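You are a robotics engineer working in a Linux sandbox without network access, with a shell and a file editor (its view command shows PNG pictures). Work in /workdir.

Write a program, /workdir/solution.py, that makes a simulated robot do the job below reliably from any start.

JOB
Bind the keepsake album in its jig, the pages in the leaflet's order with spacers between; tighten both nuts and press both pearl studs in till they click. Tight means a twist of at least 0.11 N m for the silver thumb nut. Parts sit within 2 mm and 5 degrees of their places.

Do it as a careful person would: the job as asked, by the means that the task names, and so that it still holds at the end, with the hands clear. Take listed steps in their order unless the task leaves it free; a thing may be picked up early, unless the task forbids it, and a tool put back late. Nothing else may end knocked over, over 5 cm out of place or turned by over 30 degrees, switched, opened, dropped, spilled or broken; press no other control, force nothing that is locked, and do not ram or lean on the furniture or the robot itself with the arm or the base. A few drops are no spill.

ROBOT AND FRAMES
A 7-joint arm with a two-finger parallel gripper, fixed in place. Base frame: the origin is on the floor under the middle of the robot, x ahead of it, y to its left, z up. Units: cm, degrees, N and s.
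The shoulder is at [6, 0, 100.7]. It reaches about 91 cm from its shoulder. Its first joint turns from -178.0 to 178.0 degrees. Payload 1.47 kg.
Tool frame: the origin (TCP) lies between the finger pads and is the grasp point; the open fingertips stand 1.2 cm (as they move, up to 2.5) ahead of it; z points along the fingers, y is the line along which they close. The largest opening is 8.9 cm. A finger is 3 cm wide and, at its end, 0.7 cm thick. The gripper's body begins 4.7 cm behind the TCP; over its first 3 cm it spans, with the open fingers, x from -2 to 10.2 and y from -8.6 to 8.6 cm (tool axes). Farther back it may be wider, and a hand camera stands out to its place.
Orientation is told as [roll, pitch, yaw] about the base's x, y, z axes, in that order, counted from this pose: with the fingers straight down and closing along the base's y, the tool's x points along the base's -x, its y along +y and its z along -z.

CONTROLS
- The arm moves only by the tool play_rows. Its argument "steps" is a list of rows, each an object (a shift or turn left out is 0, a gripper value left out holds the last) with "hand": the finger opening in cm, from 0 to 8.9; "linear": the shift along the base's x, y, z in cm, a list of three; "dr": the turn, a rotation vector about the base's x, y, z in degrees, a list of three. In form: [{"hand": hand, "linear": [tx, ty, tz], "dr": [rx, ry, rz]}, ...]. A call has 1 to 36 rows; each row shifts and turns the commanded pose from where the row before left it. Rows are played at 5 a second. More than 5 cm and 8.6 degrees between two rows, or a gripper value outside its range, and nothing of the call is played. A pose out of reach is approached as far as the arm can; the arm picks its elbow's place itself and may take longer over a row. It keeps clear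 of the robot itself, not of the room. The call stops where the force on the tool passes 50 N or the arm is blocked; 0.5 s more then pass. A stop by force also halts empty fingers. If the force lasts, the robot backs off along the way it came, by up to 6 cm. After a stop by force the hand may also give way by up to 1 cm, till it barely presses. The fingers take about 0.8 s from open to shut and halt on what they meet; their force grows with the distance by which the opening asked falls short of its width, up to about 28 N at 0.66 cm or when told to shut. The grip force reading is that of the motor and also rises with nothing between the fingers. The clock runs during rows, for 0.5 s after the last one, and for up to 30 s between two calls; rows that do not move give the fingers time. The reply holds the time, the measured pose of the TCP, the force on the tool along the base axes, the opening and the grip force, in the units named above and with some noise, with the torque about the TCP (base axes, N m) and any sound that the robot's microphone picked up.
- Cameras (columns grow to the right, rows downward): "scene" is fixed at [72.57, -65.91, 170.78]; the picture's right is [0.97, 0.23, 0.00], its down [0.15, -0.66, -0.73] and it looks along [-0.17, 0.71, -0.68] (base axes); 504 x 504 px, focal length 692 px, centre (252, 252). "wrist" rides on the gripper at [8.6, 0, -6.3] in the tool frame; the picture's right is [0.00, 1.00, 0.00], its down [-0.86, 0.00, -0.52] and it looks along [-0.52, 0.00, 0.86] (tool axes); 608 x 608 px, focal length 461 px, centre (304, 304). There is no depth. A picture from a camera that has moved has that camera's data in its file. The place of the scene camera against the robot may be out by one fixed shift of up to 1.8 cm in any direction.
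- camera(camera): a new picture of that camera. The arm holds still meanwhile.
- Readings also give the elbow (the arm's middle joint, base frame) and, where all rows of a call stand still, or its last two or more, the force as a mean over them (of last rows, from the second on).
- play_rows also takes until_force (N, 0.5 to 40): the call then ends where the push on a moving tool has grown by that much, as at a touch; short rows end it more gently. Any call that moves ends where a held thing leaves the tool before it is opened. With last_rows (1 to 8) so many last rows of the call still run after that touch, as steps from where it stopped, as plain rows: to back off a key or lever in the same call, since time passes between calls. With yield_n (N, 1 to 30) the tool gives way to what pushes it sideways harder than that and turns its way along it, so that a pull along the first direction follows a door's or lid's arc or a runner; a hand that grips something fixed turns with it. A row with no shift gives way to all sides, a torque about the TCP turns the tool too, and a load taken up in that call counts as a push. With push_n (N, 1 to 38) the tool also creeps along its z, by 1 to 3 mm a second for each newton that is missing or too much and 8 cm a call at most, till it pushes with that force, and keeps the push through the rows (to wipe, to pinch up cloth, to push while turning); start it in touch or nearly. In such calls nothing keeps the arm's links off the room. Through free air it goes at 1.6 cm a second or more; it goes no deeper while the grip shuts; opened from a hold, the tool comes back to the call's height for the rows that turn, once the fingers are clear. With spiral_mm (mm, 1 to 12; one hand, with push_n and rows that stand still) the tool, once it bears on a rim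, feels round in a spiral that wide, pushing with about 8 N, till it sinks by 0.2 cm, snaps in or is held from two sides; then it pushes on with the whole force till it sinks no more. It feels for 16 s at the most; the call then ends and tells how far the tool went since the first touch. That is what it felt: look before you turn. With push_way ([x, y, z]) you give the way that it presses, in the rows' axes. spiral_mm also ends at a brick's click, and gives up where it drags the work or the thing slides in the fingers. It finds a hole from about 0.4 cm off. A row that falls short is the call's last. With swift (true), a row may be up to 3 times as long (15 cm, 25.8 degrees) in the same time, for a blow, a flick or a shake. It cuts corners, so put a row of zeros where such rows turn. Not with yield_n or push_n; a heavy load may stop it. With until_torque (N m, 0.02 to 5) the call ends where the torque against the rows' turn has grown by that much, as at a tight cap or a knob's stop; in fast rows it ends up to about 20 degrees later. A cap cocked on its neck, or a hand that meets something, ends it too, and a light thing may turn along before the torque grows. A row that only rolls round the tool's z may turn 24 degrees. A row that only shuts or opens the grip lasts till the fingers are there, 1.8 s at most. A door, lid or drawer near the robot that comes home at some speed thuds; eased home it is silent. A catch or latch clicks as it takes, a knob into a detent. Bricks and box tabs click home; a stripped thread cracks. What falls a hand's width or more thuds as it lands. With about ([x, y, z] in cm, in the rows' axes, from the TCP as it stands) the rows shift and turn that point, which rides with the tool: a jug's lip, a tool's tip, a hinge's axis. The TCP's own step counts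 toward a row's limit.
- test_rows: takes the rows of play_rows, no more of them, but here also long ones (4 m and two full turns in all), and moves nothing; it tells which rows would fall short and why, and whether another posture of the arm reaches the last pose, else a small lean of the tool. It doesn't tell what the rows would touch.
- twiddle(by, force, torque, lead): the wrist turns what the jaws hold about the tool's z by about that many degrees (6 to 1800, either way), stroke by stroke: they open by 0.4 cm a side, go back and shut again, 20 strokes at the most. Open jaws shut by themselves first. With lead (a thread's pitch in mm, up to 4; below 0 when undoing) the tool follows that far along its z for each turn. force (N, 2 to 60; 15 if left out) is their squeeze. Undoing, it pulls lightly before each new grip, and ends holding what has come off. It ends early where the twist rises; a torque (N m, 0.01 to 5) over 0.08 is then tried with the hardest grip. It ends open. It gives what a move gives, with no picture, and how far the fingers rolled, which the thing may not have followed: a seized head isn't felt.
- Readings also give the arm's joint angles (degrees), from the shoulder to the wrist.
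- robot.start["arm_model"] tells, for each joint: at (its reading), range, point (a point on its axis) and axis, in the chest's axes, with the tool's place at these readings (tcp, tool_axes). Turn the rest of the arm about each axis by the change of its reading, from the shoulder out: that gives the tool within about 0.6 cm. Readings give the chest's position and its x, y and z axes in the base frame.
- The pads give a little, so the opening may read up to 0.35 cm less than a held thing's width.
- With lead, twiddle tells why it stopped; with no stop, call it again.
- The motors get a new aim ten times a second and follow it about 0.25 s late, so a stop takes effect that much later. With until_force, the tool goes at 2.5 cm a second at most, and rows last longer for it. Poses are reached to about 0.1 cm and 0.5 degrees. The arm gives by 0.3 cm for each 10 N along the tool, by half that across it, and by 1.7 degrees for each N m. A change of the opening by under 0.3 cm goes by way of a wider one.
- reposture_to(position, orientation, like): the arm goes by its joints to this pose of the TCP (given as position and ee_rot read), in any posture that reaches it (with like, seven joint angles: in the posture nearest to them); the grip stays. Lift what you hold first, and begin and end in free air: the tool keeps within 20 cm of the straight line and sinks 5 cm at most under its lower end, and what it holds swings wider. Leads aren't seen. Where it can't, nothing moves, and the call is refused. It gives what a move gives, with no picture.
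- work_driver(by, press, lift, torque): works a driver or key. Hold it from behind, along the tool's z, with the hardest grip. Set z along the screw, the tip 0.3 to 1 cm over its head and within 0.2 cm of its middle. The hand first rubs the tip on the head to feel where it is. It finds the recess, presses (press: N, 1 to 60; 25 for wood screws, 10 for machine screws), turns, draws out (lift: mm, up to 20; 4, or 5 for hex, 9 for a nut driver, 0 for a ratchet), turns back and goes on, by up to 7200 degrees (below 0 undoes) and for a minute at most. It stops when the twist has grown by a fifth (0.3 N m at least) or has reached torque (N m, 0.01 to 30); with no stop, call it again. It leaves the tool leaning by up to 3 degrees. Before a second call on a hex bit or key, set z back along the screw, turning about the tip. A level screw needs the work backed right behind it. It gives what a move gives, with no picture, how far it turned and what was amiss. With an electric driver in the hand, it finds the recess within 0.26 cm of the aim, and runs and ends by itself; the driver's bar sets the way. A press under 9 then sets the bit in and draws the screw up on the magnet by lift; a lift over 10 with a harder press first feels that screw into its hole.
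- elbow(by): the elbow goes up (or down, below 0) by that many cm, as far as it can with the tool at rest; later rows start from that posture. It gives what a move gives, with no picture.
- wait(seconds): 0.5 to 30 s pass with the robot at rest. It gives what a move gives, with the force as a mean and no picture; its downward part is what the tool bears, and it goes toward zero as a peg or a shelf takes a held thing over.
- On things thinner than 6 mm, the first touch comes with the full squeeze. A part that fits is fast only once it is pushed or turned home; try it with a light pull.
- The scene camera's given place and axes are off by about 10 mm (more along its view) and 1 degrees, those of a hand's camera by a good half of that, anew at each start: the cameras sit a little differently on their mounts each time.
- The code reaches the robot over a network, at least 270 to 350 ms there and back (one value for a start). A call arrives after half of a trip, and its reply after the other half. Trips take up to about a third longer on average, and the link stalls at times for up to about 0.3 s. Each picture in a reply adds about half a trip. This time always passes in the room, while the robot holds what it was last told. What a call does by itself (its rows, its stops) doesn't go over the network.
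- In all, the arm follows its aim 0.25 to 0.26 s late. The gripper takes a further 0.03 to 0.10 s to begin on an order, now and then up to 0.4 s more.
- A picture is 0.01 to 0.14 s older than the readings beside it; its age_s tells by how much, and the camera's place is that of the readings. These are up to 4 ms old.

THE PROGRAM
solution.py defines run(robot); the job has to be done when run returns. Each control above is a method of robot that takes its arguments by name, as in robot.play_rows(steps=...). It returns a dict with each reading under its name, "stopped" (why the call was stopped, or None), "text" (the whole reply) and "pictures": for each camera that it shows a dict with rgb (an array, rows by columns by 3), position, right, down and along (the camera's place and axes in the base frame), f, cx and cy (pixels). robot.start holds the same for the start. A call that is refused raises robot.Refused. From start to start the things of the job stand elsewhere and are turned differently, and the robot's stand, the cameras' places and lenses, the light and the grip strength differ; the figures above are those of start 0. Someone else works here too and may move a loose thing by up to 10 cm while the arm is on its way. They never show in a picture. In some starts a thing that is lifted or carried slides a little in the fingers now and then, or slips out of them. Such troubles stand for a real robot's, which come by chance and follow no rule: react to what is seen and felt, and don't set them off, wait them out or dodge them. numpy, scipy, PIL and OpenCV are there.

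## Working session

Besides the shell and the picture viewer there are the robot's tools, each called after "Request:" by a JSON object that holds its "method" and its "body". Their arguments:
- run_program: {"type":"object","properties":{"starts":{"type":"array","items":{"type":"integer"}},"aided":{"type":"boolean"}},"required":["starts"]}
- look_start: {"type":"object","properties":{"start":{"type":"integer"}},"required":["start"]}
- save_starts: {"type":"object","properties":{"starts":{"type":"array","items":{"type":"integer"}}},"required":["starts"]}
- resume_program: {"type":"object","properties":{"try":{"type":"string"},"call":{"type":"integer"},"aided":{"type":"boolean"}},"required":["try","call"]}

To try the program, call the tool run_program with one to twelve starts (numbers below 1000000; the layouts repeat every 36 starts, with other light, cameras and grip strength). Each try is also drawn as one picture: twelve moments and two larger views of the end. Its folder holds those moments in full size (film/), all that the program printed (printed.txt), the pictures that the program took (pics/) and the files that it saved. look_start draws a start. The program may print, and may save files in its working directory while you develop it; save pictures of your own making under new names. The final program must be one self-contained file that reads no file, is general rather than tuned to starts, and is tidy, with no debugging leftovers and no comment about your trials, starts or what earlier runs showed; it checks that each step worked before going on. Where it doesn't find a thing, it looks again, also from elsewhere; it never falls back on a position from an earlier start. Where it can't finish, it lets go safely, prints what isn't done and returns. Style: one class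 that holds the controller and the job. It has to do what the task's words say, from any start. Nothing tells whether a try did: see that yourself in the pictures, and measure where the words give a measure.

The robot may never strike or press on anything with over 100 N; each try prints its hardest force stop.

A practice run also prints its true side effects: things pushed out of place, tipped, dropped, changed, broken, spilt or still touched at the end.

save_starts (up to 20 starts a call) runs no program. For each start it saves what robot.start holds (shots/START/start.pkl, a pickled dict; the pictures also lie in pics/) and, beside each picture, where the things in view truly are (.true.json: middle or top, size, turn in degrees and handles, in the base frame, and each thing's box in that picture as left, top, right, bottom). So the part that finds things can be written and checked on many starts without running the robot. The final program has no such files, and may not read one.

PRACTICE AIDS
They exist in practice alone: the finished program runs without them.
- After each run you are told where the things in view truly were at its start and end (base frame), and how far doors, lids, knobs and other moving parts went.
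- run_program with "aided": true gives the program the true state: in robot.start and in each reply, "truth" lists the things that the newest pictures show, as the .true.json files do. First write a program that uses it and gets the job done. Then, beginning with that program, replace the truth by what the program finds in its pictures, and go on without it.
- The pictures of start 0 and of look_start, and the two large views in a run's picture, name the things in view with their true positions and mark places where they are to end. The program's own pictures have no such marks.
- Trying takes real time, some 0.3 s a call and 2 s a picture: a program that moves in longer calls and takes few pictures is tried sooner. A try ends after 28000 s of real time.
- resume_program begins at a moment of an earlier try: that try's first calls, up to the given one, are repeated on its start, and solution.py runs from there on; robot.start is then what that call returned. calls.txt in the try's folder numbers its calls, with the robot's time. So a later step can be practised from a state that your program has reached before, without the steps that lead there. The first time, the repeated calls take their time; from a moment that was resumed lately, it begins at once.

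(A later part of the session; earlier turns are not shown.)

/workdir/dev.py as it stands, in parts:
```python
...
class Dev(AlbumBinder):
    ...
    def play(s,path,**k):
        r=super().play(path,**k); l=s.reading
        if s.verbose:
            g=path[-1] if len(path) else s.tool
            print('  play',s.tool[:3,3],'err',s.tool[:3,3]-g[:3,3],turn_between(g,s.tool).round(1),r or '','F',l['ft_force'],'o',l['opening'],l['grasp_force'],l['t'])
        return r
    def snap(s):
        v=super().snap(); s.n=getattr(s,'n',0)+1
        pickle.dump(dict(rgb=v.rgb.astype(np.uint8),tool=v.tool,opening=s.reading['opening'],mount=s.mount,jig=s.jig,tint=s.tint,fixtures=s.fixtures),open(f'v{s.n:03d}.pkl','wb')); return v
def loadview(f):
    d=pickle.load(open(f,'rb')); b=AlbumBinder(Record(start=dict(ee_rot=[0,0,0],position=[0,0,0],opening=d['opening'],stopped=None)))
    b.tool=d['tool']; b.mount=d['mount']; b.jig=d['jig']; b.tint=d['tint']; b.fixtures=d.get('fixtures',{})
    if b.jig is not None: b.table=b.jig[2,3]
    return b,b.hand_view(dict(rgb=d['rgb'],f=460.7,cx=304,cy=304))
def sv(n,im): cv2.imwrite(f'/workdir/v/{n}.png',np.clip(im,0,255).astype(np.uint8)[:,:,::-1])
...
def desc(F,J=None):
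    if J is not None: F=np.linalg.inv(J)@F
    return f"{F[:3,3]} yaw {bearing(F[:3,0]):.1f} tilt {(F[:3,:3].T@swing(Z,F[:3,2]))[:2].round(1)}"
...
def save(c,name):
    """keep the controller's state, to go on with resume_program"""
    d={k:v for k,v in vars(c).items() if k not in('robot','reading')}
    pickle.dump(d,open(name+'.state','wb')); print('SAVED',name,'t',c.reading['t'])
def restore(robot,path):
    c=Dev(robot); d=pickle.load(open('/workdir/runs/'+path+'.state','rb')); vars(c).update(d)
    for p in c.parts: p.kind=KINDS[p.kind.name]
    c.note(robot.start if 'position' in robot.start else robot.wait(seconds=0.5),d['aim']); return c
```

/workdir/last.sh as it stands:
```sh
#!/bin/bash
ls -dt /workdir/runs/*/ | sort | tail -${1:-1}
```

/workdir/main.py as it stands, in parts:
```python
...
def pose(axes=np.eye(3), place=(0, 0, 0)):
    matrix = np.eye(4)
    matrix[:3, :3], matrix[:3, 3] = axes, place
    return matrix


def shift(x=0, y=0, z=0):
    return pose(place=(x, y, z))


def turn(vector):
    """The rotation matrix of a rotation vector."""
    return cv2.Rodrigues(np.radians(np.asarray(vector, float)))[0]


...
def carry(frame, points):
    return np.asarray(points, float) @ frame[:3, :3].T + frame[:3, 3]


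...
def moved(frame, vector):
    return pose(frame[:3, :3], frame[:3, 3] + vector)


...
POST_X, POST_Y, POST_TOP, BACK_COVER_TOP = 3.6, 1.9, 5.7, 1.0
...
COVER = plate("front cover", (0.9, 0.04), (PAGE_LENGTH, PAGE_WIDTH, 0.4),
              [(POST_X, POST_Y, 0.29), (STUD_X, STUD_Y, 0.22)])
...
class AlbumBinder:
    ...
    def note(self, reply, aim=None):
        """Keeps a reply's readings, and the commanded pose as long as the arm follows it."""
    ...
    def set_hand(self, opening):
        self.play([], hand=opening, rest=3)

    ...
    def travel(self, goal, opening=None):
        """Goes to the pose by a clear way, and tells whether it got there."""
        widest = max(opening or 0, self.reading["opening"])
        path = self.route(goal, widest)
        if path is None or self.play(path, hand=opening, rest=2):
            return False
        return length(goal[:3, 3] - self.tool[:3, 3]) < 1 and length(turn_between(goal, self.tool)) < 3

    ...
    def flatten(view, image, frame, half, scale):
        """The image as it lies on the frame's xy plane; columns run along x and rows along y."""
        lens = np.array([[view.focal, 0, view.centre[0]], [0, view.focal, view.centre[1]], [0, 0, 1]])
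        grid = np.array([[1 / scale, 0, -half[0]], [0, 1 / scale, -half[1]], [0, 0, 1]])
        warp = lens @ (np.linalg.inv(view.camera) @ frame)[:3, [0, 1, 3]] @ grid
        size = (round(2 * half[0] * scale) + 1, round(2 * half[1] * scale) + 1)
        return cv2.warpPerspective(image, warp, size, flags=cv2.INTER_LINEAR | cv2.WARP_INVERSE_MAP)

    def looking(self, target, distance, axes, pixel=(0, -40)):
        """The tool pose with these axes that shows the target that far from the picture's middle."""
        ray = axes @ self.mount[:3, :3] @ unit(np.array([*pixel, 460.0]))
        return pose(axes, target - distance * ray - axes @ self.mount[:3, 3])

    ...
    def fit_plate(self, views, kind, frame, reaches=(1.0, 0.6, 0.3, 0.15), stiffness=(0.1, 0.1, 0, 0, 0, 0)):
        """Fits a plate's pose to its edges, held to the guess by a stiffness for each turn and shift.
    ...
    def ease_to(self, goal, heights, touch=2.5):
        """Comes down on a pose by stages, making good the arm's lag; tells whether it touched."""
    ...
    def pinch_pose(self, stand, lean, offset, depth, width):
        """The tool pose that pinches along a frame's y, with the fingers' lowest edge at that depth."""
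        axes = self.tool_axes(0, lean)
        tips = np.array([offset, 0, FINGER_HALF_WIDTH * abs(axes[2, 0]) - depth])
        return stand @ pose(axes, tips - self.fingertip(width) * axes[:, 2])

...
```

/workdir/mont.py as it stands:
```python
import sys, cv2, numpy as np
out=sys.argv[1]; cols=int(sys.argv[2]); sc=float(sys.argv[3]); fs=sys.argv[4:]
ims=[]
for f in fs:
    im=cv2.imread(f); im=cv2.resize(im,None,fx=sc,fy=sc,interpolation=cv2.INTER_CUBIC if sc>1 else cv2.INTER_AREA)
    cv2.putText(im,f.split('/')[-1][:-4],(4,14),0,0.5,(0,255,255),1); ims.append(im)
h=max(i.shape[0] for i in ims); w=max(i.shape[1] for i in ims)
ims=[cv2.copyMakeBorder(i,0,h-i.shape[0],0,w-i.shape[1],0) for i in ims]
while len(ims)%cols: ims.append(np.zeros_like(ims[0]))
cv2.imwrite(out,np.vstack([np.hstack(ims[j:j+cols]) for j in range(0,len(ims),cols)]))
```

Request:
{"method": "run_program", "body": {"starts": [34]}}

```text
start 34: the program ran to its end; ended at 511 s after 258 calls; force stops 0; side effects: none; picture: runs/012_start34/film.png
truly, at the start (base frame, cm): spacer strip middle [27.2, 30.5, 75.8], turned -45.0 degrees; pink page middle [74.6, -1.3, 75.9], turned -33.0 degrees; spacer strip middle [30.0, 33.3, 75.8], turned -45.0 degrees; yellow page middle [67.9, 16.7, 75.9], turned -45.0 degrees; spacer strip middle [32.9, 36.1, 75.8], turned -45.0 degrees; green page middle [65.8, -4.5, 75.9], turned -45.0 degrees; spacer strip middle [35.7, 39.0, 75.8], turned -45.0 degrees; blue page middle [58.9, 15.2, 75.8], turned 141.0 degrees; spacer strip middle [38.5, 41.8, 75.8], turned -45.0 degrees; purple page middle [56.2, 5.2, 75.9], turned -45.0 degrees; spacer strip middle [41.4, 44.6, 75.8], turned -45.0 degrees; front cover middle [79.3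, 8.9, 75.8], turned -45.0 degrees; silver thumb nut middle [52.6, 33.9, 74.5], turned -107.0 degrees; pearl stud middle [42.2, 55.7, 74.8], turned 35.0 degrees; page rest middle [66.8, 6.1, 74.8], turned -45.0 degrees; back cover middle [48.8, 28.7, 77.2], turned -45.0 degrees
truly, at the end (base frame, cm): pink page middle [48.7, 28.7, 75.7], turned -45.0 degrees; spacer strip middle [50.1, 30.0, 75.8], turned -45.0 degrees; yellow page middle [48.7, 28.7, 76.3], turned -45.0 degrees; spacer strip middle [50.1, 30.0, 77.0], turned -45.0 degrees; blue page middle [48.7, 28.6, 77.6], turned -45.0 degrees; purple page middle [48.7, 28.6, 78.2], turned -45.0 degrees; front cover middle [48.7, 28.7, 78.7], turned -45.0 degrees; silver thumb nut middle [33.3, 21.5, 74.5], turned -74.0 degrees; pearl stud middle [21.7, 44.8, 74.8], turned -30.0 degrees; silver thumb nut middle [52.6, 33.9, 74.5], turned -107.0 degrees; back cover middle [48.7, 28.7, 77.2], turned -45.0 degrees; album leaflet middle [65.0, 40.7, 87.3], turned -45.0 degrees; spacer rest middle [32.1, 39.7, 74.8], turned -45.0 degrees; page rest middle [66.8, 6.1, 74.8], turned -45.0 degrees
1.67]
height 0.5
   ease 1.0 [ 0.08  0.15 -0.04] [ 0.01  0.01 -0.05] [0.7, 0.2, -0.1] 
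   ease 0.6 [ 0.05 -0.08 -0.03] [ 0.01  0.01 -0.05] [0.7, 0.2, -0.5] 
   ease 0.25 [-0.02  0.02  0.01] [ 0.01  0.01 -0.05] [0.5, -0.8, -0.2] 
   ease -0.5 [ 0.06 -0.01 -0.  ] [ 0.01  0.01 -0.05] [0.0, 0.3, -0.1] 
   ease 0.45 [-0.02  0.06 -0.05] [ 0.01  0.01 -0.05] [-0.3, -0.2, -0.3] 
   ease 0.0 [ 0.03  0.08 -0.01] [ 0.01  0.01 -0.05] [0.2, 1.0, 0.0] 
seated [0.03 0.04 0.2 ] yaw 0.0 tilt [ 0.4 -0.3] 0.9880952380952381
SAVED l4.4 t 440.2
spacer [-16.48   6.14   1.98] yaw 0.2 tilt [-2.6  0.6] 0 0 0.55 2.5999999999999996
close [-16.44   6.13   2.14] yaw 0.0 tilt [ 0.2 -0.8] (array([1., 1., 1., 1., 1.]), np.float64(0.16))
0 0 0.55 2.5999999999999996
   ease 1.0 [-0.05  0.01  0.17] [0.05 0.05 0.06] [0.5, -0.9, -0.4] 
   ease 0 [-0.01 -0.1  -0.09] [0.05 0.05 0.06] [-0.2, 0.2, 0.2] 
grip True
grip True (array([1., 1., 1., 1., 1.]), np.float64(-0.13)) [-0.02 -0.1  -0.04] [-0.03 -0.23  0.36] [-0.01  0.    1.94]
height 0.7000000000000001
   ease 1.0 [-0.   -0.06 -0.1 ] [ 0.38  0.41 -0.36] [0.1, -0.2, -0.2] 
   ease 0.6 [ 0.04 -0.06  0.01] [-0.19 -0.15  0.14] [1.5, 0.4, 0.2] 
   ease 0.25 [-0.06  0.05  0.  ] [-0.12 -0.08  0.14] [0.2, 0.1, -0.3] 
   ease -0.5 [ 0.02 -0.03  0.  ] [ 0.31 -0.08 -0.26] [-0.1, 0.0, 0.0] 
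   ease 0.25 [0.01 0.   0.03] [-0.19  0.41  0.14] [-0.5, -0.7, -0.1] 
   ease 0.0 [-0.02  0.01 -0.07] [-0.19 -0.15  0.24] [0.5, -0.7, -0.6] 
seated [0.06 0.02 0.45] yaw 0.1 tilt [ 0.1 -1.6] 0.9270833333333334
SAVED l4.8 t 474.2
front cover [35.52  7.66  1.8 ] yaw 0.5 tilt [-3.  1.] 7 0.8 0.55 6.4
close [35.61  7.57  2.04] yaw 0.2 tilt [-0.5 -0.3] (array([1.  , 1.  , 1.  , 0.92, 1.  ]), np.float64(-0.2))
7 0 0.55 6.4
   ease 1.0 [-0.01 -0.04 -0.05] [-0.13 -0.13 -0.06] [0.4, 0.4, -0.3] 
   ease 0 [-0.1   0.06  0.07] [0.22 0.22 0.04] [0.2, -0.4, 0.0] 
grip True
grip True (array([1.  , 0.93, 1.  , 0.83, 0.83]), np.float64(0.08)) [-0.04  0.06 -0.04] [ 0.46 -0.45  0.01] [0.1  0.   1.95]
height 0.2
   ease 1.0 [ 0.03  0.12 -0.02] [-0.25 -0.4  -0.11] [0.7, 0.4, -0.5] 
   ease 0.6 [ 0.05 -0.08  0.03] [ 0.25  0.09 -0.11] [0.2, 0.1, 0.0] 
   ease 0.25 [-0.02  0.02 -0.06] [-0.25  0.02  0.36] [0.7, 0.4, 0.1] 
   ease -0.5 [0.01 0.02 0.06] [ 0.25  0.09 -0.11] [0.5, -0.7, 0.4] 
   ease 0.33 [0.03 0.02 0.04] [-0.32  0.09 -0.16] [-0.4, 0.3, -0.6] 
   ease 0.0 [-0.05 -0.03  0.08] [ 0.32  0.02 -0.09] [1.0, 0.4, -0.5] 
seated [-0.05  0.    0.15] yaw 0.0 tilt [-0.3 -0.2] 0.9894736842105263
```

```bash
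cd /workdir; grep -E "^(seated|cal|height|grip T.*\(|close)" runs/012_start34/printed.txt | cut -c1-170; grep "ease -0.5" runs/012_start34/printed.txt; tail -5 runs/012_start34/calls.txt
```

```text
cal 0.174983861932688 168 168 [48.71 28.64 74.  ] -44.95913442044552 [-0.01  0.07 -0.32]
close [-16.58 -13.89   2.15] yaw 0.1 tilt [-0.3  0.9] (array([1., 1., 1., 1., 1.]), np.float64(0.11))
grip True (array([1.  , 1.  , 1.  , 1.  , 0.92]), np.float64(-0.07)) [ 0.03  0.03 -0.08] [-0.01 -0.87 -0.08] [ 0.02 -0.    2.08]
height 0.7000000000000001
seated [-0.1   0.05  0.28] yaw 0.1 tilt [-0.2  1.4] 0.0
close [39.49 -2.93  1.87] yaw 12.1 tilt [-1.6 -7.2] (array([1.  , 1.  , 0.83, 1.  ]), np.float64(-0.06))
grip True (array([1.  , 1.  , 1.  , 0.5 , 0.91]), np.float64(-0.21)) [-0.04  0.04 -0.  ] [-0.09  0.17 -0.21] [0.1  0.   2.06]
height 0.45
seated [-0.06  0.04  0.06] yaw -0.1 tilt [0.2 0.2] 0.9518072289156626
close [-16.56  -9.9    2.1 ] yaw 0.0 tilt [-0.4  0.8] (array([1., 1., 1., 1., 1.]), np.float64(0.12))
grip True (array([1.  , 1.  , 1.  , 1.  , 0.92]), np.float64(-0.17)) [-0.    0.03 -0.02] [-0.01 -0.63  0.04] [0.06 0.   2.  ]
height 0.7000000000000001
seated [-0.07  0.07  0.33] yaw 0.0 tilt [0.9 1.4] 0.8541666666666666
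close [21.97  5.13  1.87] yaw -0.4 tilt [-0.2  0.2] (array([1.  , 1.  , 0.83, 1.  , 0.91]), np.float64(0.14))
grip True (array([1.  , 1.  , 0.92, 1.  , 0.91]), np.float64(-0.3)) [-0.11 -0.04 -0.01] [-0.67 -0.17 -0.11] [ 1.73 -0.    1.61]
height 0.6000000000000001
seated [0.06 0.04 0.12] yaw -0.0 tilt [0.1 0.3] 0.9879518072289156
close [-16.55  -5.89   2.13] yaw 0.0 tilt [-0.   0.7] (array([1., 1., 1., 1., 1.]), np.float64(0.13))
grip True (array([1.  , 1.  , 1.  , 1.  , 0.96]), np.float64(-0.06)) [ 0.02 -0.07 -0.04] [ 0.01 -0.45 -0.32] [ 0.01 -0.    2.04]
height 0.6000000000000001
seated [-0.09  0.01  0.32] yaw -0.0 tilt [0.5 1.5] 0.0
close [ 35.46 -11.38   1.87] yaw -0.4 tilt [0.  0.5] (array([1., 1., 1., 1., 1.]), np.float64(-0.03))
grip True (array([1.  , 1.  , 1.  , 0.92, 0.92]), np.float64(-0.17)) [-0.   -0.11 -0.01] [-0.38 -0.58 -0.83] [ 0.05 -0.    1.71]
height 0.5
seated [-0.06  0.02  0.15] yaw 0.0 tilt [-0.2  0.3] 0.9523809523809523
close [-16.59  -1.89   2.11] yaw -0.0 tilt [0.2 1.1] (array([1., 1., 1., 1., 1.]), np.float64(0.13))
grip True (array([1.  , 1.  , 1.  , 1.  , 0.96]), np.float64(-0.08)) [ 0.05  0.02 -0.04] [ 0.01 -0.88 -0.24] [-0.06  0.    2.06]
height 0.6000000000000001
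seated [-0.05  0.03  0.4 ] yaw -0.1 tilt [-0.7  1.6] 0.0
close [16.75 -2.35  1.86] yaw -174.2 tilt [ 1.1 15.1] (array([1., 1., 1., 1., 1.]), np.float64(-0.24))
grip True (array([1.  , 1.  , 0.92, 1.  , 0.91]), np.float64(-0.12)) [ 0.04  0.04 -0.04] [0.27 1.2  0.53] [1.8  0.03 2.06]
height 0.5
seated [0.05 0.03 0.13] yaw -0.0 tilt [ 0.3 -0.1] 0.9759036144578314
close [-16.45   2.12   2.11] yaw 0.0 tilt [ 0.1 -0.6] (array([1., 1., 1., 1., 1.]), np.float64(0.17))
grip True (array([1., 1., 1., 1., 1.]), np.float64(-0.17)) [ 0.01 -0.09 -0.  ] [-0.   -0.2  -0.15] [0.11 0.   2.  ]
height 0.6500000000000001
seated [0.01 0.03 0.65] yaw 0.2 tilt [-2.8  3.4] 0.84375
close [ 21.84 -11.3    1.9 ] yaw -0.4 tilt [ 0.1 -0.6] (array([1.  , 1.  , 1.  , 0.92, 1.  ]), np.float64(-0.02))
grip True (array([1.  , 1.  , 0.75, 1.  , 1.  ]), np.float64(0.02)) [ 0.02 -0.04 -0.03] [-0.04 -0.66  0.04] [-0.06  0.    1.67]
height 0.5
seated [0.03 0.04 0.2 ] yaw 0.0 tilt [ 0.4 -0.3] 0.9880952380952381
close [-16.44   6.13   2.14] yaw 0.0 tilt [ 0.2 -0.8] (array([1., 1., 1., 1., 1.]), np.float64(0.16))
grip True (array([1., 1., 1., 1., 1.]), np.float64(-0.13)) [-0.02 -0.1  -0.04] [-0.03 -0.23  0.36] [-0.01  0.    1.94]
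height 0.7000000000000001
seated [0.06 0.02 0.45] yaw 0.1 tilt [ 0.1 -1.6] 0.9270833333333334
close [35.61  7.57  2.04] yaw 0.2 tilt [-0.5 -0.3] (array([1.  , 1.  , 1.  , 0.92, 1.  ]), np.float64(-0.2))
grip True (array([1.  , 0.93, 1.  , 0.83, 0.83]), np.float64(0.08)) [-0.04  0.06 -0.04] [ 0.46 -0.45  0.01] [0.1  0.   1.95]
height 0.2
seated [-0.05  0.    0.15] yaw 0.0 tilt [-0.3 -0.2] 0.9894736842105263
   ease -0.5 [-0.07  0.01  0.03] [0.39 0.11 0.14] [0.6, 0.2, 0.4] 
   ease -0.5 [0.02 0.02 0.07] [0.16 0.01 0.16] [-1.1, 0.2, 0.7] 
   ease -0.5 [ 0.03 -0.04  0.  ] [ 0.04  0.02 -0.01] [0.3, 0.0, -0.2] 
   ease -0.5 [-0.01 -0.02  0.  ] [ 0.22 -0.18  0.03] [-0.1, 0.2, 0.6] 
   ease -0.5 [-0.01 -0.06  0.03] [ 0.27 -0.28 -0.06] [0.6, -0.8, 0.9] 
   ease -0.5 [-0.01  0.09  0.03] [ 0.23 -0.19  0.13] [-0.1, 0.5, 0.2] 
   ease -0.5 [-0.   -0.09 -0.02] [0.1  0.03 0.02] [-0.2, 0.0, -0.2] 
   ease -0.5 [ 0.04 -0.03  0.03] [-0.22 -0.18  0.17] [0.4, -0.5, -0.5] 
   ease -0.5 [ 0.03  0.03 -0.01] [ 0.11 -0.22 -0.11] [-0.2, -0.6, -0.3] 
   ease -0.5 [ 0.06 -0.01 -0.  ] [ 0.01  0.01 -0.05] [0.0, 0.3, -0.1] 
   ease -0.5 [ 0.02 -0.03  0.  ] [ 0.31 -0.08 -0.26] [-0.1, 0.0, 0.0] 
   ease -0.5 [0.01 0.02 0.06] [ 0.25  0.09 -0.11] [0.5, -0.7, 0.4] 
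254 505.1 s play_rows
255 506.7 s play_rows
256 508.3 s play_rows
257 510.4 s play_rows
258 510.8 s camera
```

View /workdir/runs/012_start34/film.png

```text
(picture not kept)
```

```bash
cd /workdir; sed -i "s/c=Dev(robot); d=pickle.load/r=robot.wait(seconds=0.5); c=Dev(Record(start=r)); c.robot=robot; d=pickle.load/; s/c.note(robot.start if 'position' in robot.start else robot.wait(seconds=0.5),d\['aim'\])/c.note(r,d['aim'])/" dev.py; cat > solution.py <<'E'
import sys; sys.path.insert(0,'/workdir')
from dev import *
def run(robot):
    c=restore(robot,'012_start34/l4.8'); J=c.jig; c.n=100
    cov=[p for p in c.parts if p.kind is COVER][0]; cov.frame=J@shift(0,0,4.9)
    A=c.tool_axes
    # cover close-ups
    for yaw,lean in((-135,31),(-45,10)):
        c.travel(c.looking(carry(J,(0,0,5)),17,A(yaw,lean),(0,-60)),8.9); c.snap()
    nut=np.array([33.3,21.5,74.55])
    stand=pose(turn(Z*-45),nut)
    T=c.pinch_pose(stand,0,0,0.4,1.8)
    c.travel(c.looking(nut,14,A(-135,31),(0,-60)),8.9); c.snap()
    c.travel(moved(T,5*Z),4.0); c.snap()
    c.play([moved(T,1.6*Z)],rest=2); c.ease_to(T,(1,0)); c.snap(); c.set_hand(0); c.snap(); print(c.reading['text'])
    grip=np.linalg.inv(c.tool)@stand; print(grip)
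    c.play([moved(c.aim,8*Z)],step=2); c.snap()
    top=J@shift(-POST_X,POST_Y,POST_TOP+0.55)
    T=top@np.linalg.inv(grip)
    c.travel(moved(T,1.5*Z)); c.snap()
    c.ease_to(T,(1,.6,.25)); c.snap()
    c.ease_to(T,(-0.9,),3); c.snap(); print(c.reading['text']); print('depth',c.tool[2,3]-T[2,3])
    c.note(robot.wait(seconds=0.5)); c.T=T; c.grip=grip; save(c,'nut')
E
```

```text
(no output)
```

Request:
{"method": "resume_program", "body": {"try": "012_start34", "call": 258}}

```text
start 34: the program ran to its end; ended at 554 s after 26 calls; force stops 0; side effects: album back is still touched; picture: runs/013_start34/film.png
truly, at the start (base frame, cm): spacer strip middle [27.2, 30.5, 75.8], turned -45.0 degrees; pink page middle [74.6, -1.3, 75.9], turned -33.0 degrees; spacer strip middle [30.0, 33.3, 75.8], turned -45.0 degrees; yellow page middle [67.9, 16.7, 75.9], turned -45.0 degrees; spacer strip middle [32.9, 36.1, 75.8], turned -45.0 degrees; green page middle [65.8, -4.5, 75.9], turned -45.0 degrees; spacer strip middle [35.7, 39.0, 75.8], turned -45.0 degrees; blue page middle [58.9, 15.2, 75.8], turned 141.0 degrees; spacer strip middle [38.5, 41.8, 75.8], turned -45.0 degrees; purple page middle [56.2, 5.2, 75.9], turned -45.0 degrees; spacer strip middle [41.4, 44.6, 75.8], turned -45.0 degrees; front cover middle [79.3, 8.9, 75.8], turned -45.0 degrees; silver thumb nut middle [52.6, 33.9, 74.5], turned -107.0 degrees; pearl stud middle [42.2, 55.7, 74.8], turned 35.0 degrees; page rest middle [66.8, 6.1, 74.8], turned -45.0 degrees; back cover middle [48.8, 28.7, 77.2], turned -45.0 degrees
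truly, at the end (base frame, cm): spacer strip middle [50.1, 30.0, 75.2], turned -45.0 degrees; pink page middle [48.6, 28.7, 75.7], turned -45.0 degrees; spacer strip middle [50.0, 30.0, 75.8], turned -45.0 degrees; yellow page middle [48.7, 28.6, 76.3], turned -45.0 degrees; spacer strip middle [50.0, 30.0, 76.4], turned -45.0 degrees; green page middle [48.7, 28.7, 76.9], turned -45.0 degrees; spacer strip middle [50.0, 30.0, 77.0], turned -45.0 degrees; blue page middle [48.7, 28.6, 77.6], turned -45.0 degrees; spacer strip middle [50.1, 30.0, 77.7], turned -45.0 degrees; purple page middle [48.7, 28.7, 78.2], turned -45.0 degrees; spacer strip middle [50.1, 30.0, 78.3], turned -45.0 degrees; front cover middle [48.7, 28.7, 78.7], turned -45.0 degrees; pearl stud middle [21.7, 44.8, 74.8], turned -30.0 degrees; silver thumb nut middle [52.6, 33.9, 74.5], turned -107.0 degrees; back cover middle [48.7, 28.7, 77.2], turned -45.0 degrees; album leaflet middle [65.0, 40.7, 87.3], turned -45.0 degrees
   ease 1 [ 0.18 -0.08  0.03] [-0.   -0.28 -0.2 ] [-1.0, 0.5, -0.2] 
   ease 0 [-0.02  0.06  0.05] [ 0.07  0.21 -0.2 ] [0.1, 0.5, -0.5] 
t: 537.0
position: [33.34, 21.56, 76.72]
ee_rot: [-0.1, 0.2, -44.7]
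ft_force: [-0.3, -0.8, 0.4]
mean force: [0.26, -0.11, 0.06]
wrist_torque: [0.01, -0.02, -0.01]
opening: 0.0
grasp_force: 20.7
joint angles: [125.9, -81.1, -90.2, 146.6, -85.0, 82.4, -43.2]
elbow: [27.32, -20.43, 105.19]
joints allow a turn about the tool's z of: [220.0, -130.0]
chest position: [-0.0, -0.01, 100.71]
chest axes: [[1.0, 0.0, 0.0], [0.0, 1.0, 0.0], [0.0, 0.0, 1.0]]
[[-1.   -0.01  0.   -0.02]
 [-0.01  1.   -0.   -0.07]
 [-0.   -0.   -1.    2.17]
 [ 0.    0.    0.    1.  ]]
   ease 1 [-0.11  0.03  0.13] [ 0.    0.   -0.04] [0.1, -0.2, 0.7] 
   ease 0.6 [ 0.09 -0.09  0.05] [ 0.    0.   -0.04] [-0.2, 0.5, 0.0] 
   ease 0.25 [ 0.02  0.05 -0.04] [ 0.    0.   -0.04] [-0.1, -0.3, 0.6] 
   ease -0.9 [0.02 0.06 0.62] [ 0.    0.   -0.04] [-0.1, -0.3, 0.6] stopped in row 4: th
t: 551.6
position: [47.6, 32.62, 82.14]
ee_rot: [-0.1, 0.2, -44.7]
ft_force: [-0.1, -0.3, 0.6]
wrist_torque: [-0.01, 0.01, 0.01]
opening: 0.0
grasp_force: 22.0
joint angles: [154.2, -77.9, -89.1, 107.6, -78.0, 87.3, -53.7]
elbow: [34.14, -7.82, 106.84]
joints allow a turn about the tool's z of: [250.0, -120.0]
chest position: [-0.0, -0.01, 100.71]
chest axes: [[1.0, 0.0, 0.0], [0.0, 1.0, 0.0], [0.0, 0.0, 1.0]]
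stopped in row 4: the force on the tool changed by as much as was asked; the commanded pose now lies on the row's line, as far along as the tool got
depth -0.280670259477958
SAVED nut t 553.6
```

```bash
cd /workdir; ls runs/013_start34/pics | grep png | tr '\n' ' '; python3 mont.py v/m.png 3 1 $(ls runs/013_start34/pics/*wrist.png | tail -10 | head -6)
```

```text
301_wrist.png 304_wrist.png 307_wrist.png 309_wrist.png 311_wrist.png 315_wrist.png 317_wrist.png 319_wrist.png 321_wrist.png 326_wrist.png 328_wrist.png 
```

View /workdir/v/m.png

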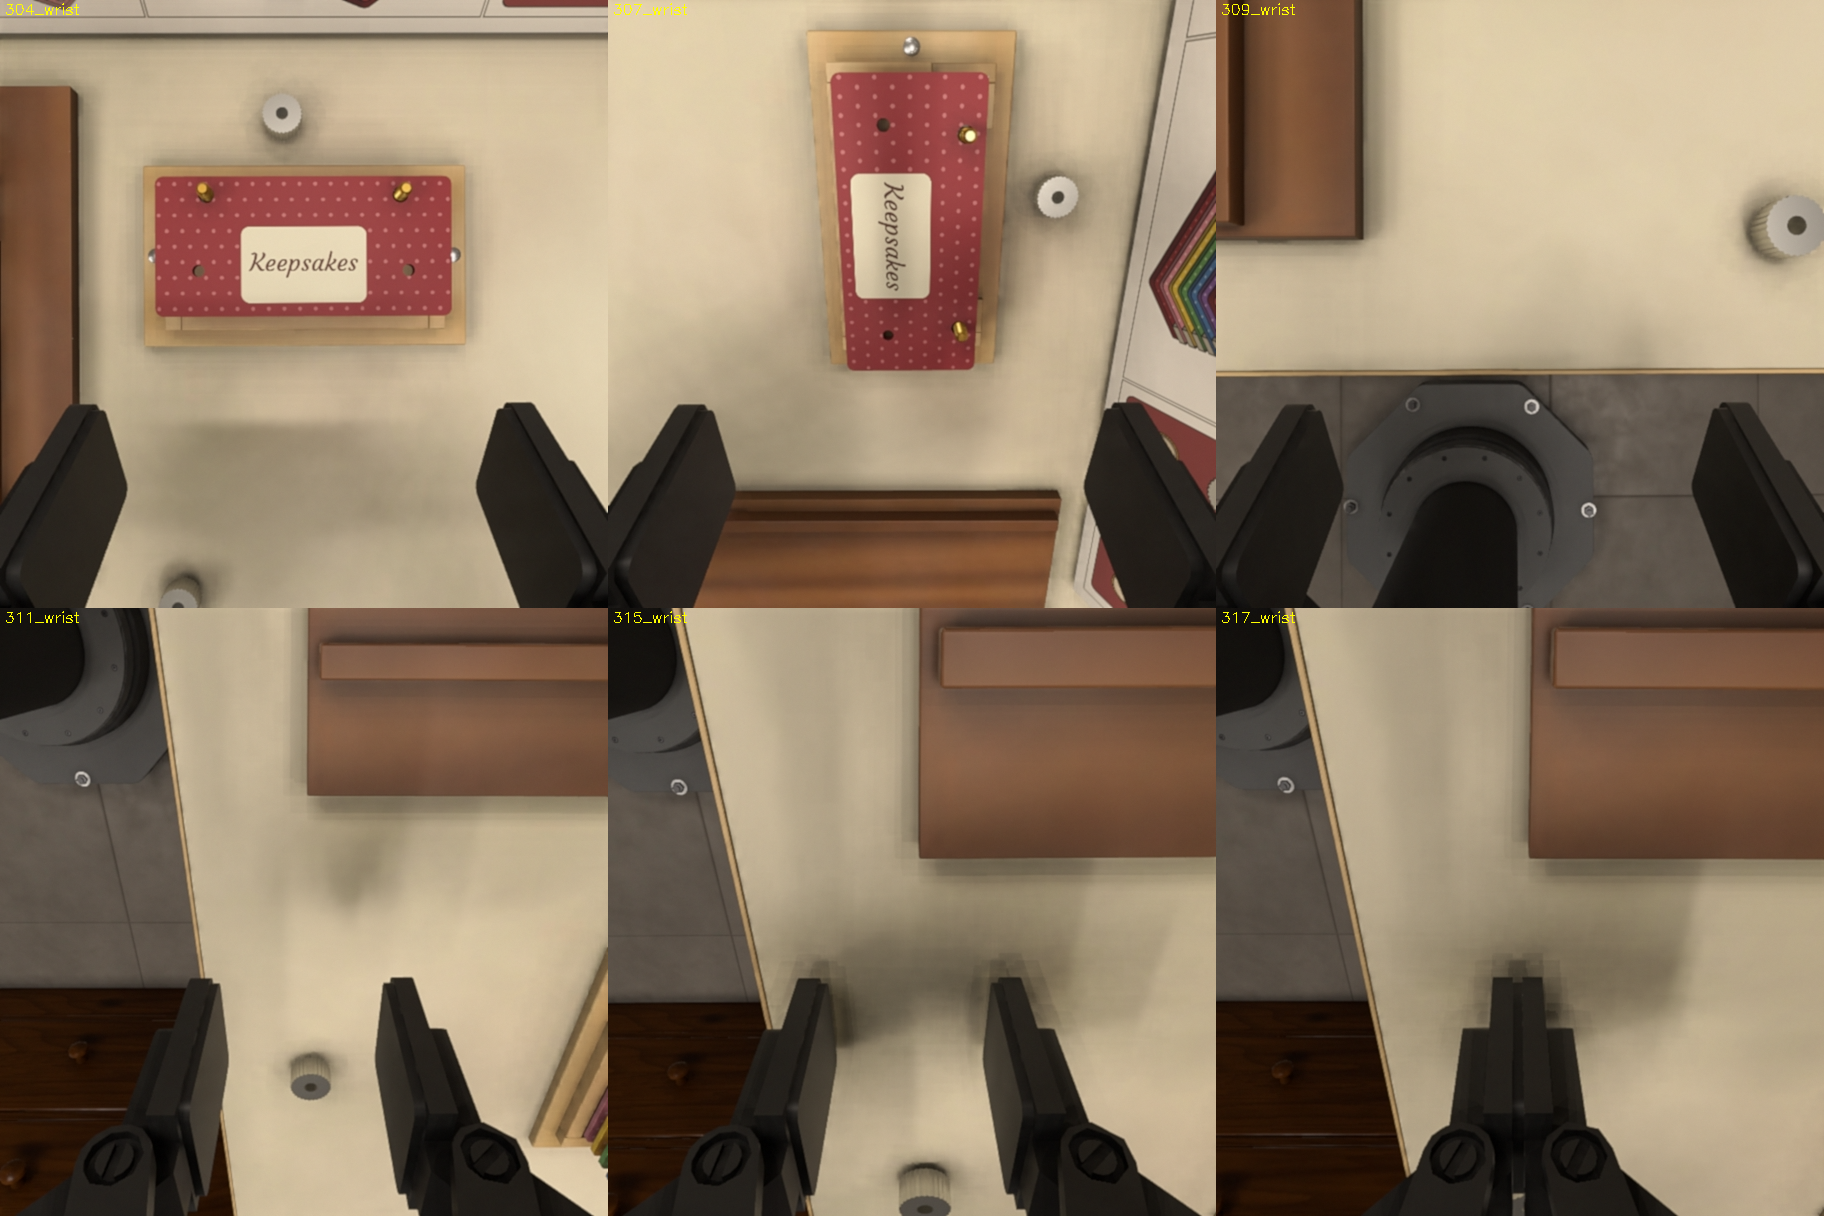

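```bash
cd /workdir; python3 - <<'E'
from dev import *
b,v=loadview('runs/013_start34/v103.pkl')
def back(v,px,z):
    r=v.camera[:3,:3]@np.r_[(np.array(px)-v.centre)/v.focal,1]; return v.camera[:3,3]+r*(z-v.camera[2,3])/r[2]
print(back(v,(580.5,225.5),75.1))
b,v=loadview('runs/013_start34/v101.pkl'); b,v2=loadview('runs/013_start34/v102.pkl')
F,q=b.fit_plate([v,v2],COVER,b.jig@shift(0,0,4.9)); print(desc(F,b.jig),q,b.dbg)
for w in (v,v2):
    fl=b.flatten(w,w.rgb,F,(6,3),100); sv('f%d'%(w is v2),fl[::-1])
E
python3 mont.py v/m.png 1 1 v/f0.png v/f1.png
python3 - <<'E'
s=open('/workdir/solution.py').read()
s=s.replace("    stand=pose(turn(Z*-45),nut)\n    T=c.pinch_pose(stand,0,0,0.4,1.8)\n    c.travel(c.looking(nut,14,A(-135,31),(0,-60)),8.9); c.snap()\n","    c.travel(c.looking(nut,14,A(-135,31),(0,-60)),8.9)\n    nut=np.array([NUT,74.55]); stand=pose(turn(Z*-45),nut); T=c.pinch_pose(stand,0,0,0.4,1.8)\n    c.travel(c.looking(nut,14,A(-135,31),(0,-60)),8.9); c.snap()\n").replace("(0,-60)),8.9); c.snap()\n    nut=np.array([33","(0,-60)),8.9)\n    nut=np.array([33")
open('/workdir/solution.py','w').write(s)
E
```

```text
[39.32 16.17 75.1 ]
[-0.09 -0.    4.89] yaw -0.0 tilt [-0.1  0. ] 0.9528795811518325 (array([1.  , 1.  , 0.96, 0.96, 0.85]), np.float64(-0.0))
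```

View /workdir/v/m.png

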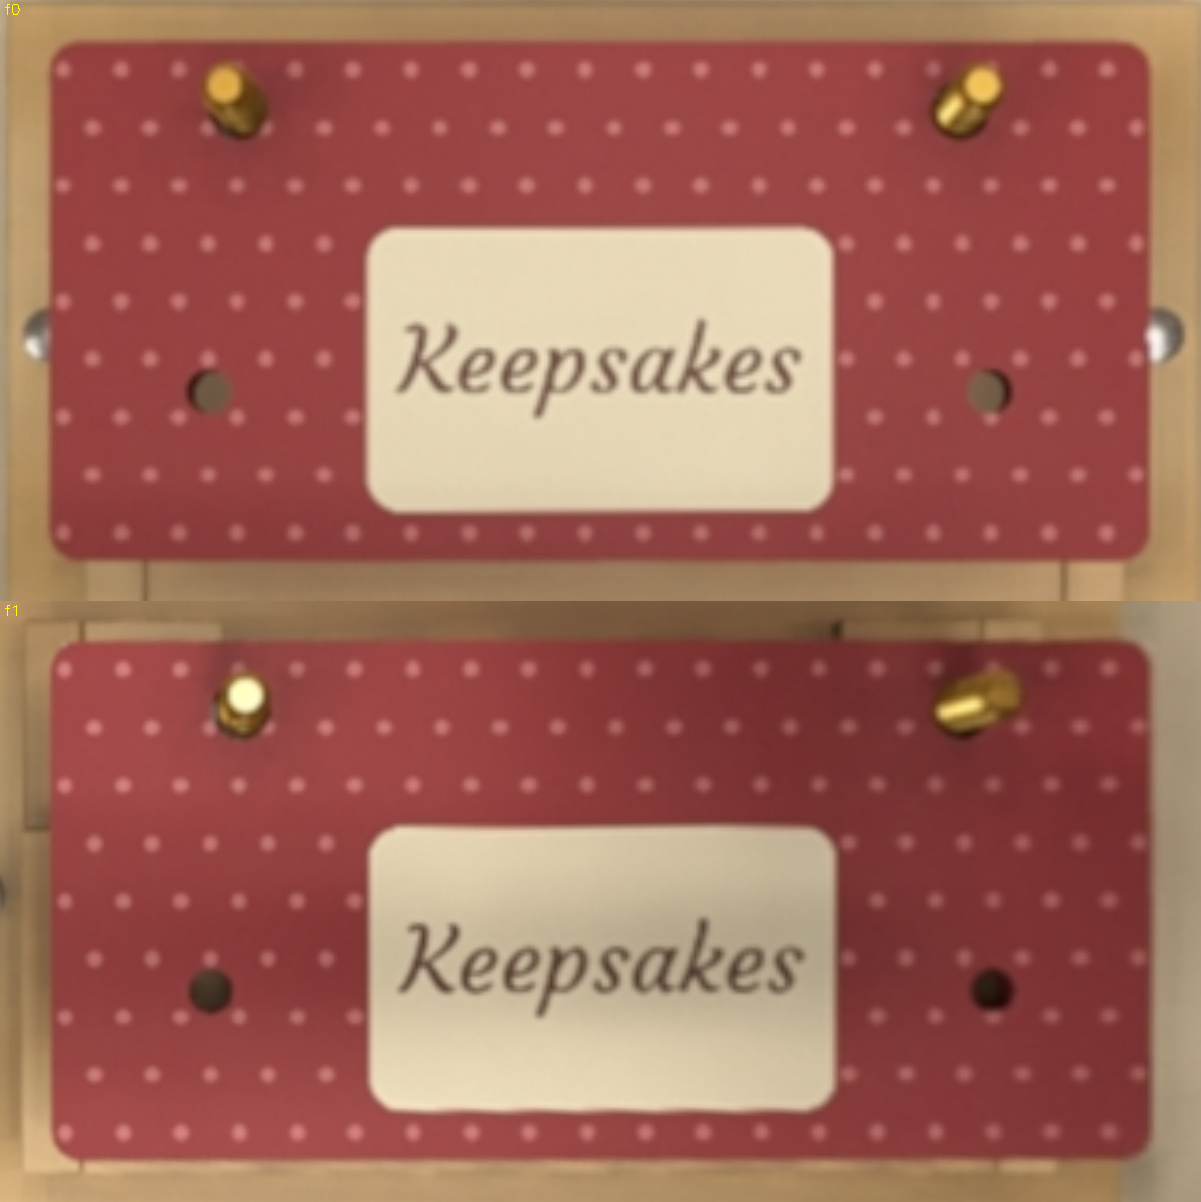

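```bash
cd /workdir; sed -i 's/\[NUT,/[39.32,16.17,/' solution.py; sed -i "s/; print(c.reading\['text'\])//g" solution.py; sed -i "s/c.set_hand(0); c.snap()/c.set_hand(0); c.snap(); print(c.reading['opening'])/; s/; print(grip)//" solution.py; cat solution.py | sed -n 8,14p
```

```text
    for yaw,lean in((-135,31),(-45,10)):
        c.travel(c.looking(carry(J,(0,0,5)),17,A(yaw,lean),(0,-60)),8.9)
    nut=np.array([33.3,21.5,74.55])
    c.travel(c.looking(nut,14,A(-135,31),(0,-60)),8.9)
    nut=np.array([39.32,16.17,74.55]); stand=pose(turn(Z*-45),nut); T=c.pinch_pose(stand,0,0,0.4,1.8)
    c.travel(c.looking(nut,14,A(-135,31),(0,-60)),8.9); c.snap()
    c.travel(moved(T,5*Z),4.0); c.snap()
```

Request:
{"method": "resume_program", "body": {"try": "012_start34", "call": 258}}

```text
start 34: the program ran to its end; ended at 555 s after 25 calls; force stops 0; side effects: album nut is still touched; picture: runs/014_start34/film.png
truly, at the start (base frame, cm): spacer strip middle [27.2, 30.5, 75.8], turned -45.0 degrees; pink page middle [74.6, -1.3, 75.9], turned -33.0 degrees; spacer strip middle [30.0, 33.3, 75.8], turned -45.0 degrees; yellow page middle [67.9, 16.7, 75.9], turned -45.0 degrees; spacer strip middle [32.9, 36.1, 75.8], turned -45.0 degrees; green page middle [65.8, -4.5, 75.9], turned -45.0 degrees; spacer strip middle [35.7, 39.0, 75.8], turned -45.0 degrees; blue page middle [58.9, 15.2, 75.8], turned 141.0 degrees; spacer strip middle [38.5, 41.8, 75.8], turned -45.0 degrees; purple page middle [56.2, 5.2, 75.9], turned -45.0 degrees; spacer strip middle [41.4, 44.6, 75.8], turned -45.0 degrees; front cover middle [79.3, 8.9, 75.8], turned -45.0 degrees; silver thumb nut middle [52.6, 33.9, 74.5], turned -107.0 degrees; pearl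 stud middle [42.2, 55.7, 74.8], turned 35.0 degrees; page rest middle [66.8, 6.1, 74.8], turned -45.0 degrees; back cover middle [48.8, 28.7, 77.2], turned -45.0 degrees
truly, at the end (base frame, cm): spacer strip middle [50.0, 30.0, 75.3], turned -45.0 degrees; pink page middle [48.6, 28.7, 75.7], turned -45.0 degrees; spacer strip middle [50.0, 30.0, 75.9], turned -45.0 degrees; yellow page middle [48.7, 28.6, 76.4], turned -45.0 degrees; spacer strip middle [50.0, 30.0, 76.5], turned -45.0 degrees; green page middle [48.6, 28.7, 77.0], turned -45.0 degrees; spacer strip middle [50.0, 30.0, 77.1], turned -45.0 degrees; blue page middle [48.7, 28.6, 77.6], turned -45.0 degrees; spacer strip middle [50.0, 30.0, 77.7], turned -45.0 degrees; purple page middle [48.6, 28.6, 78.2], turned -45.0 degrees; spacer strip middle [50.0, 30.0, 78.4], turned -45.0 degrees; front cover middle [48.6, 28.7, 78.7], turned -45.0 degrees; silver thumb nut middle [47.4, 32.5, 80.0], turned -77.0 degrees; pearl stud middle [21.7, 44.8, 74.8], turned -30.0 degrees; silver thumb nut middle [52.6, 33.9, 74.5], turned -107.0 degrees; back cover middle [48.7, 28.7, 77.2], turned -45.0 degrees
   ease 1 [ 0.09  0.06 -0.02] [-0.    0.14  0.1 ] [-1.0, -0.2, -0.1] 
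   ease 0 [ 0.02 -0.08  0.01] [-0.07 -0.35  0.1 ] [0.8, 0.9, 0.0] 
1.74
   ease 1 [0.16 0.08 0.04] [-0.    0.   -0.04] [0.3, 0.3, 0.2] 
   ease 0.6 [-0.05  0.02  0.02] [-0.    0.   -0.04] [0.7, -0.6, 0.1] 
   ease 0.25 [-0.03  0.03 -0.08] [-0.    0.   -0.04] [0.0, 1.0, -0.4] 
   ease -0.9 [0.04 0.01 0.58] [ 0.07 -0.07 -0.04] [1.4, 0.7, -0.4] stopped in row 5: th
depth -0.32067025947797845
SAVED nut t 555.0
```

```bash
cd /workdir; d=$(./last.sh); tail -3 $d/calls.txt; python3 mont.py v/m.png 4 0.9 $(ls $d/pics/*wrist.png | tail -8)
```

```text
281 553.0 s play_rows
282 553.4 s camera
283 555.0 s wait
```

View /workdir/v/m.png

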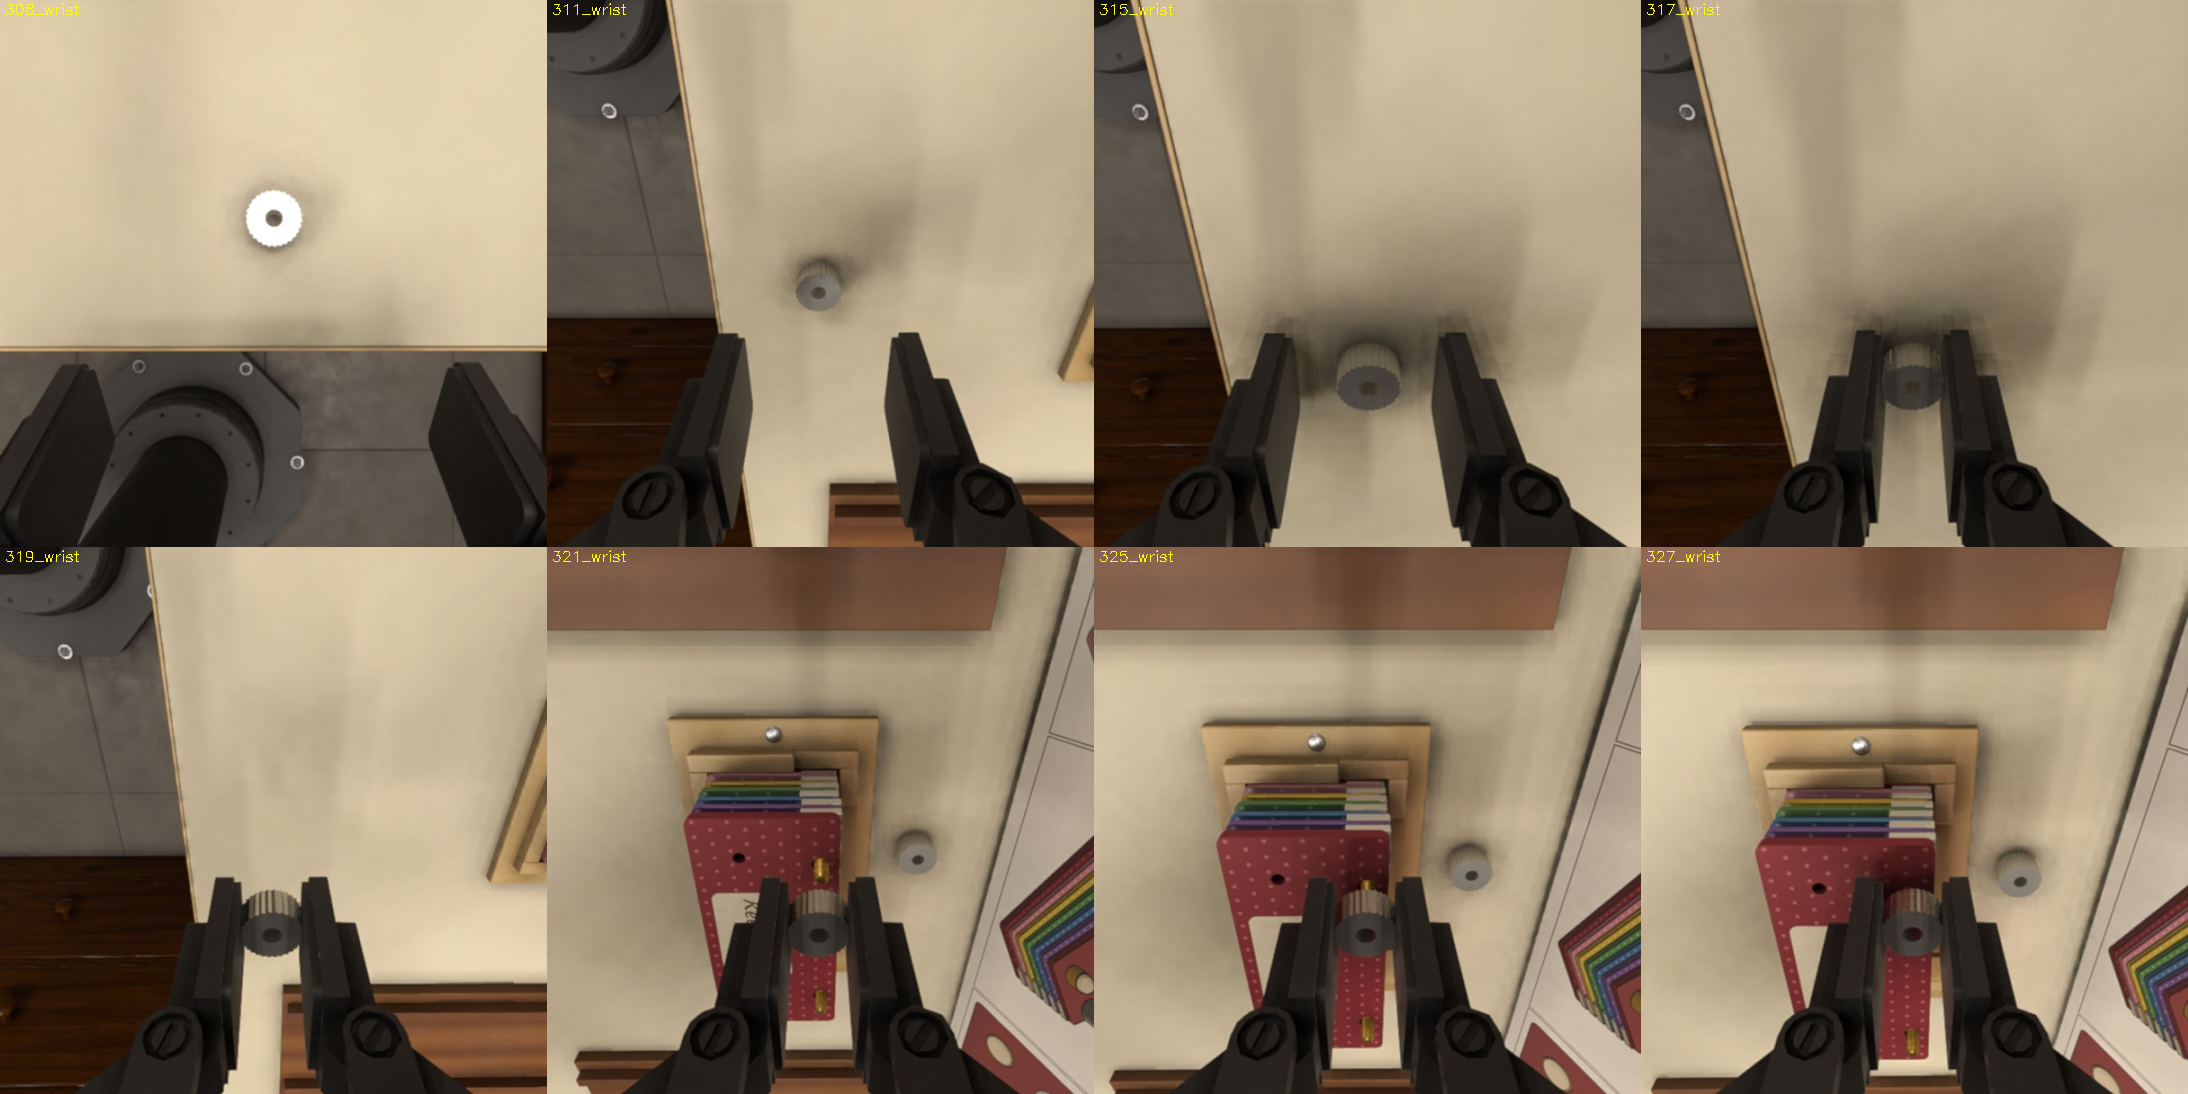

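```bash
cd /workdir; cat >> dev.py <<'E'
def extra(r):
    keys=('t:','position','ee_rot','ft_force','wrist_torque','opening','grasp_force','joint angles','elbow','chest','mean force')
    return ' | '.join(l for l in r['text'].split('\n') if not l.startswith(keys))
def tr(r,name):
    return [(t['centre'],t['yaw'],t['tilt']) for t in r.get('truth',[]) if name in t['name']]
E
cat > solution.py <<'E'
import sys; sys.path.insert(0,'/workdir')
from dev import *
def run(robot):
    c=restore(robot,'014_start34/nut'); J=c.jig; c.n=200
    for i in range(5):
        r=c.note(robot.twiddle(by=360,force=15,torque=0.14,lead=1.0)); print(i,r['t'],r['position'],r['ee_rot'],r['opening'],r['ft_force'],r['wrist_torque'],extra(r),r['stopped'])
        p=robot.camera(camera='wrist'); print(tr(p,'nut'))
    print(r.keys())
E
```

```text
(no output)
```

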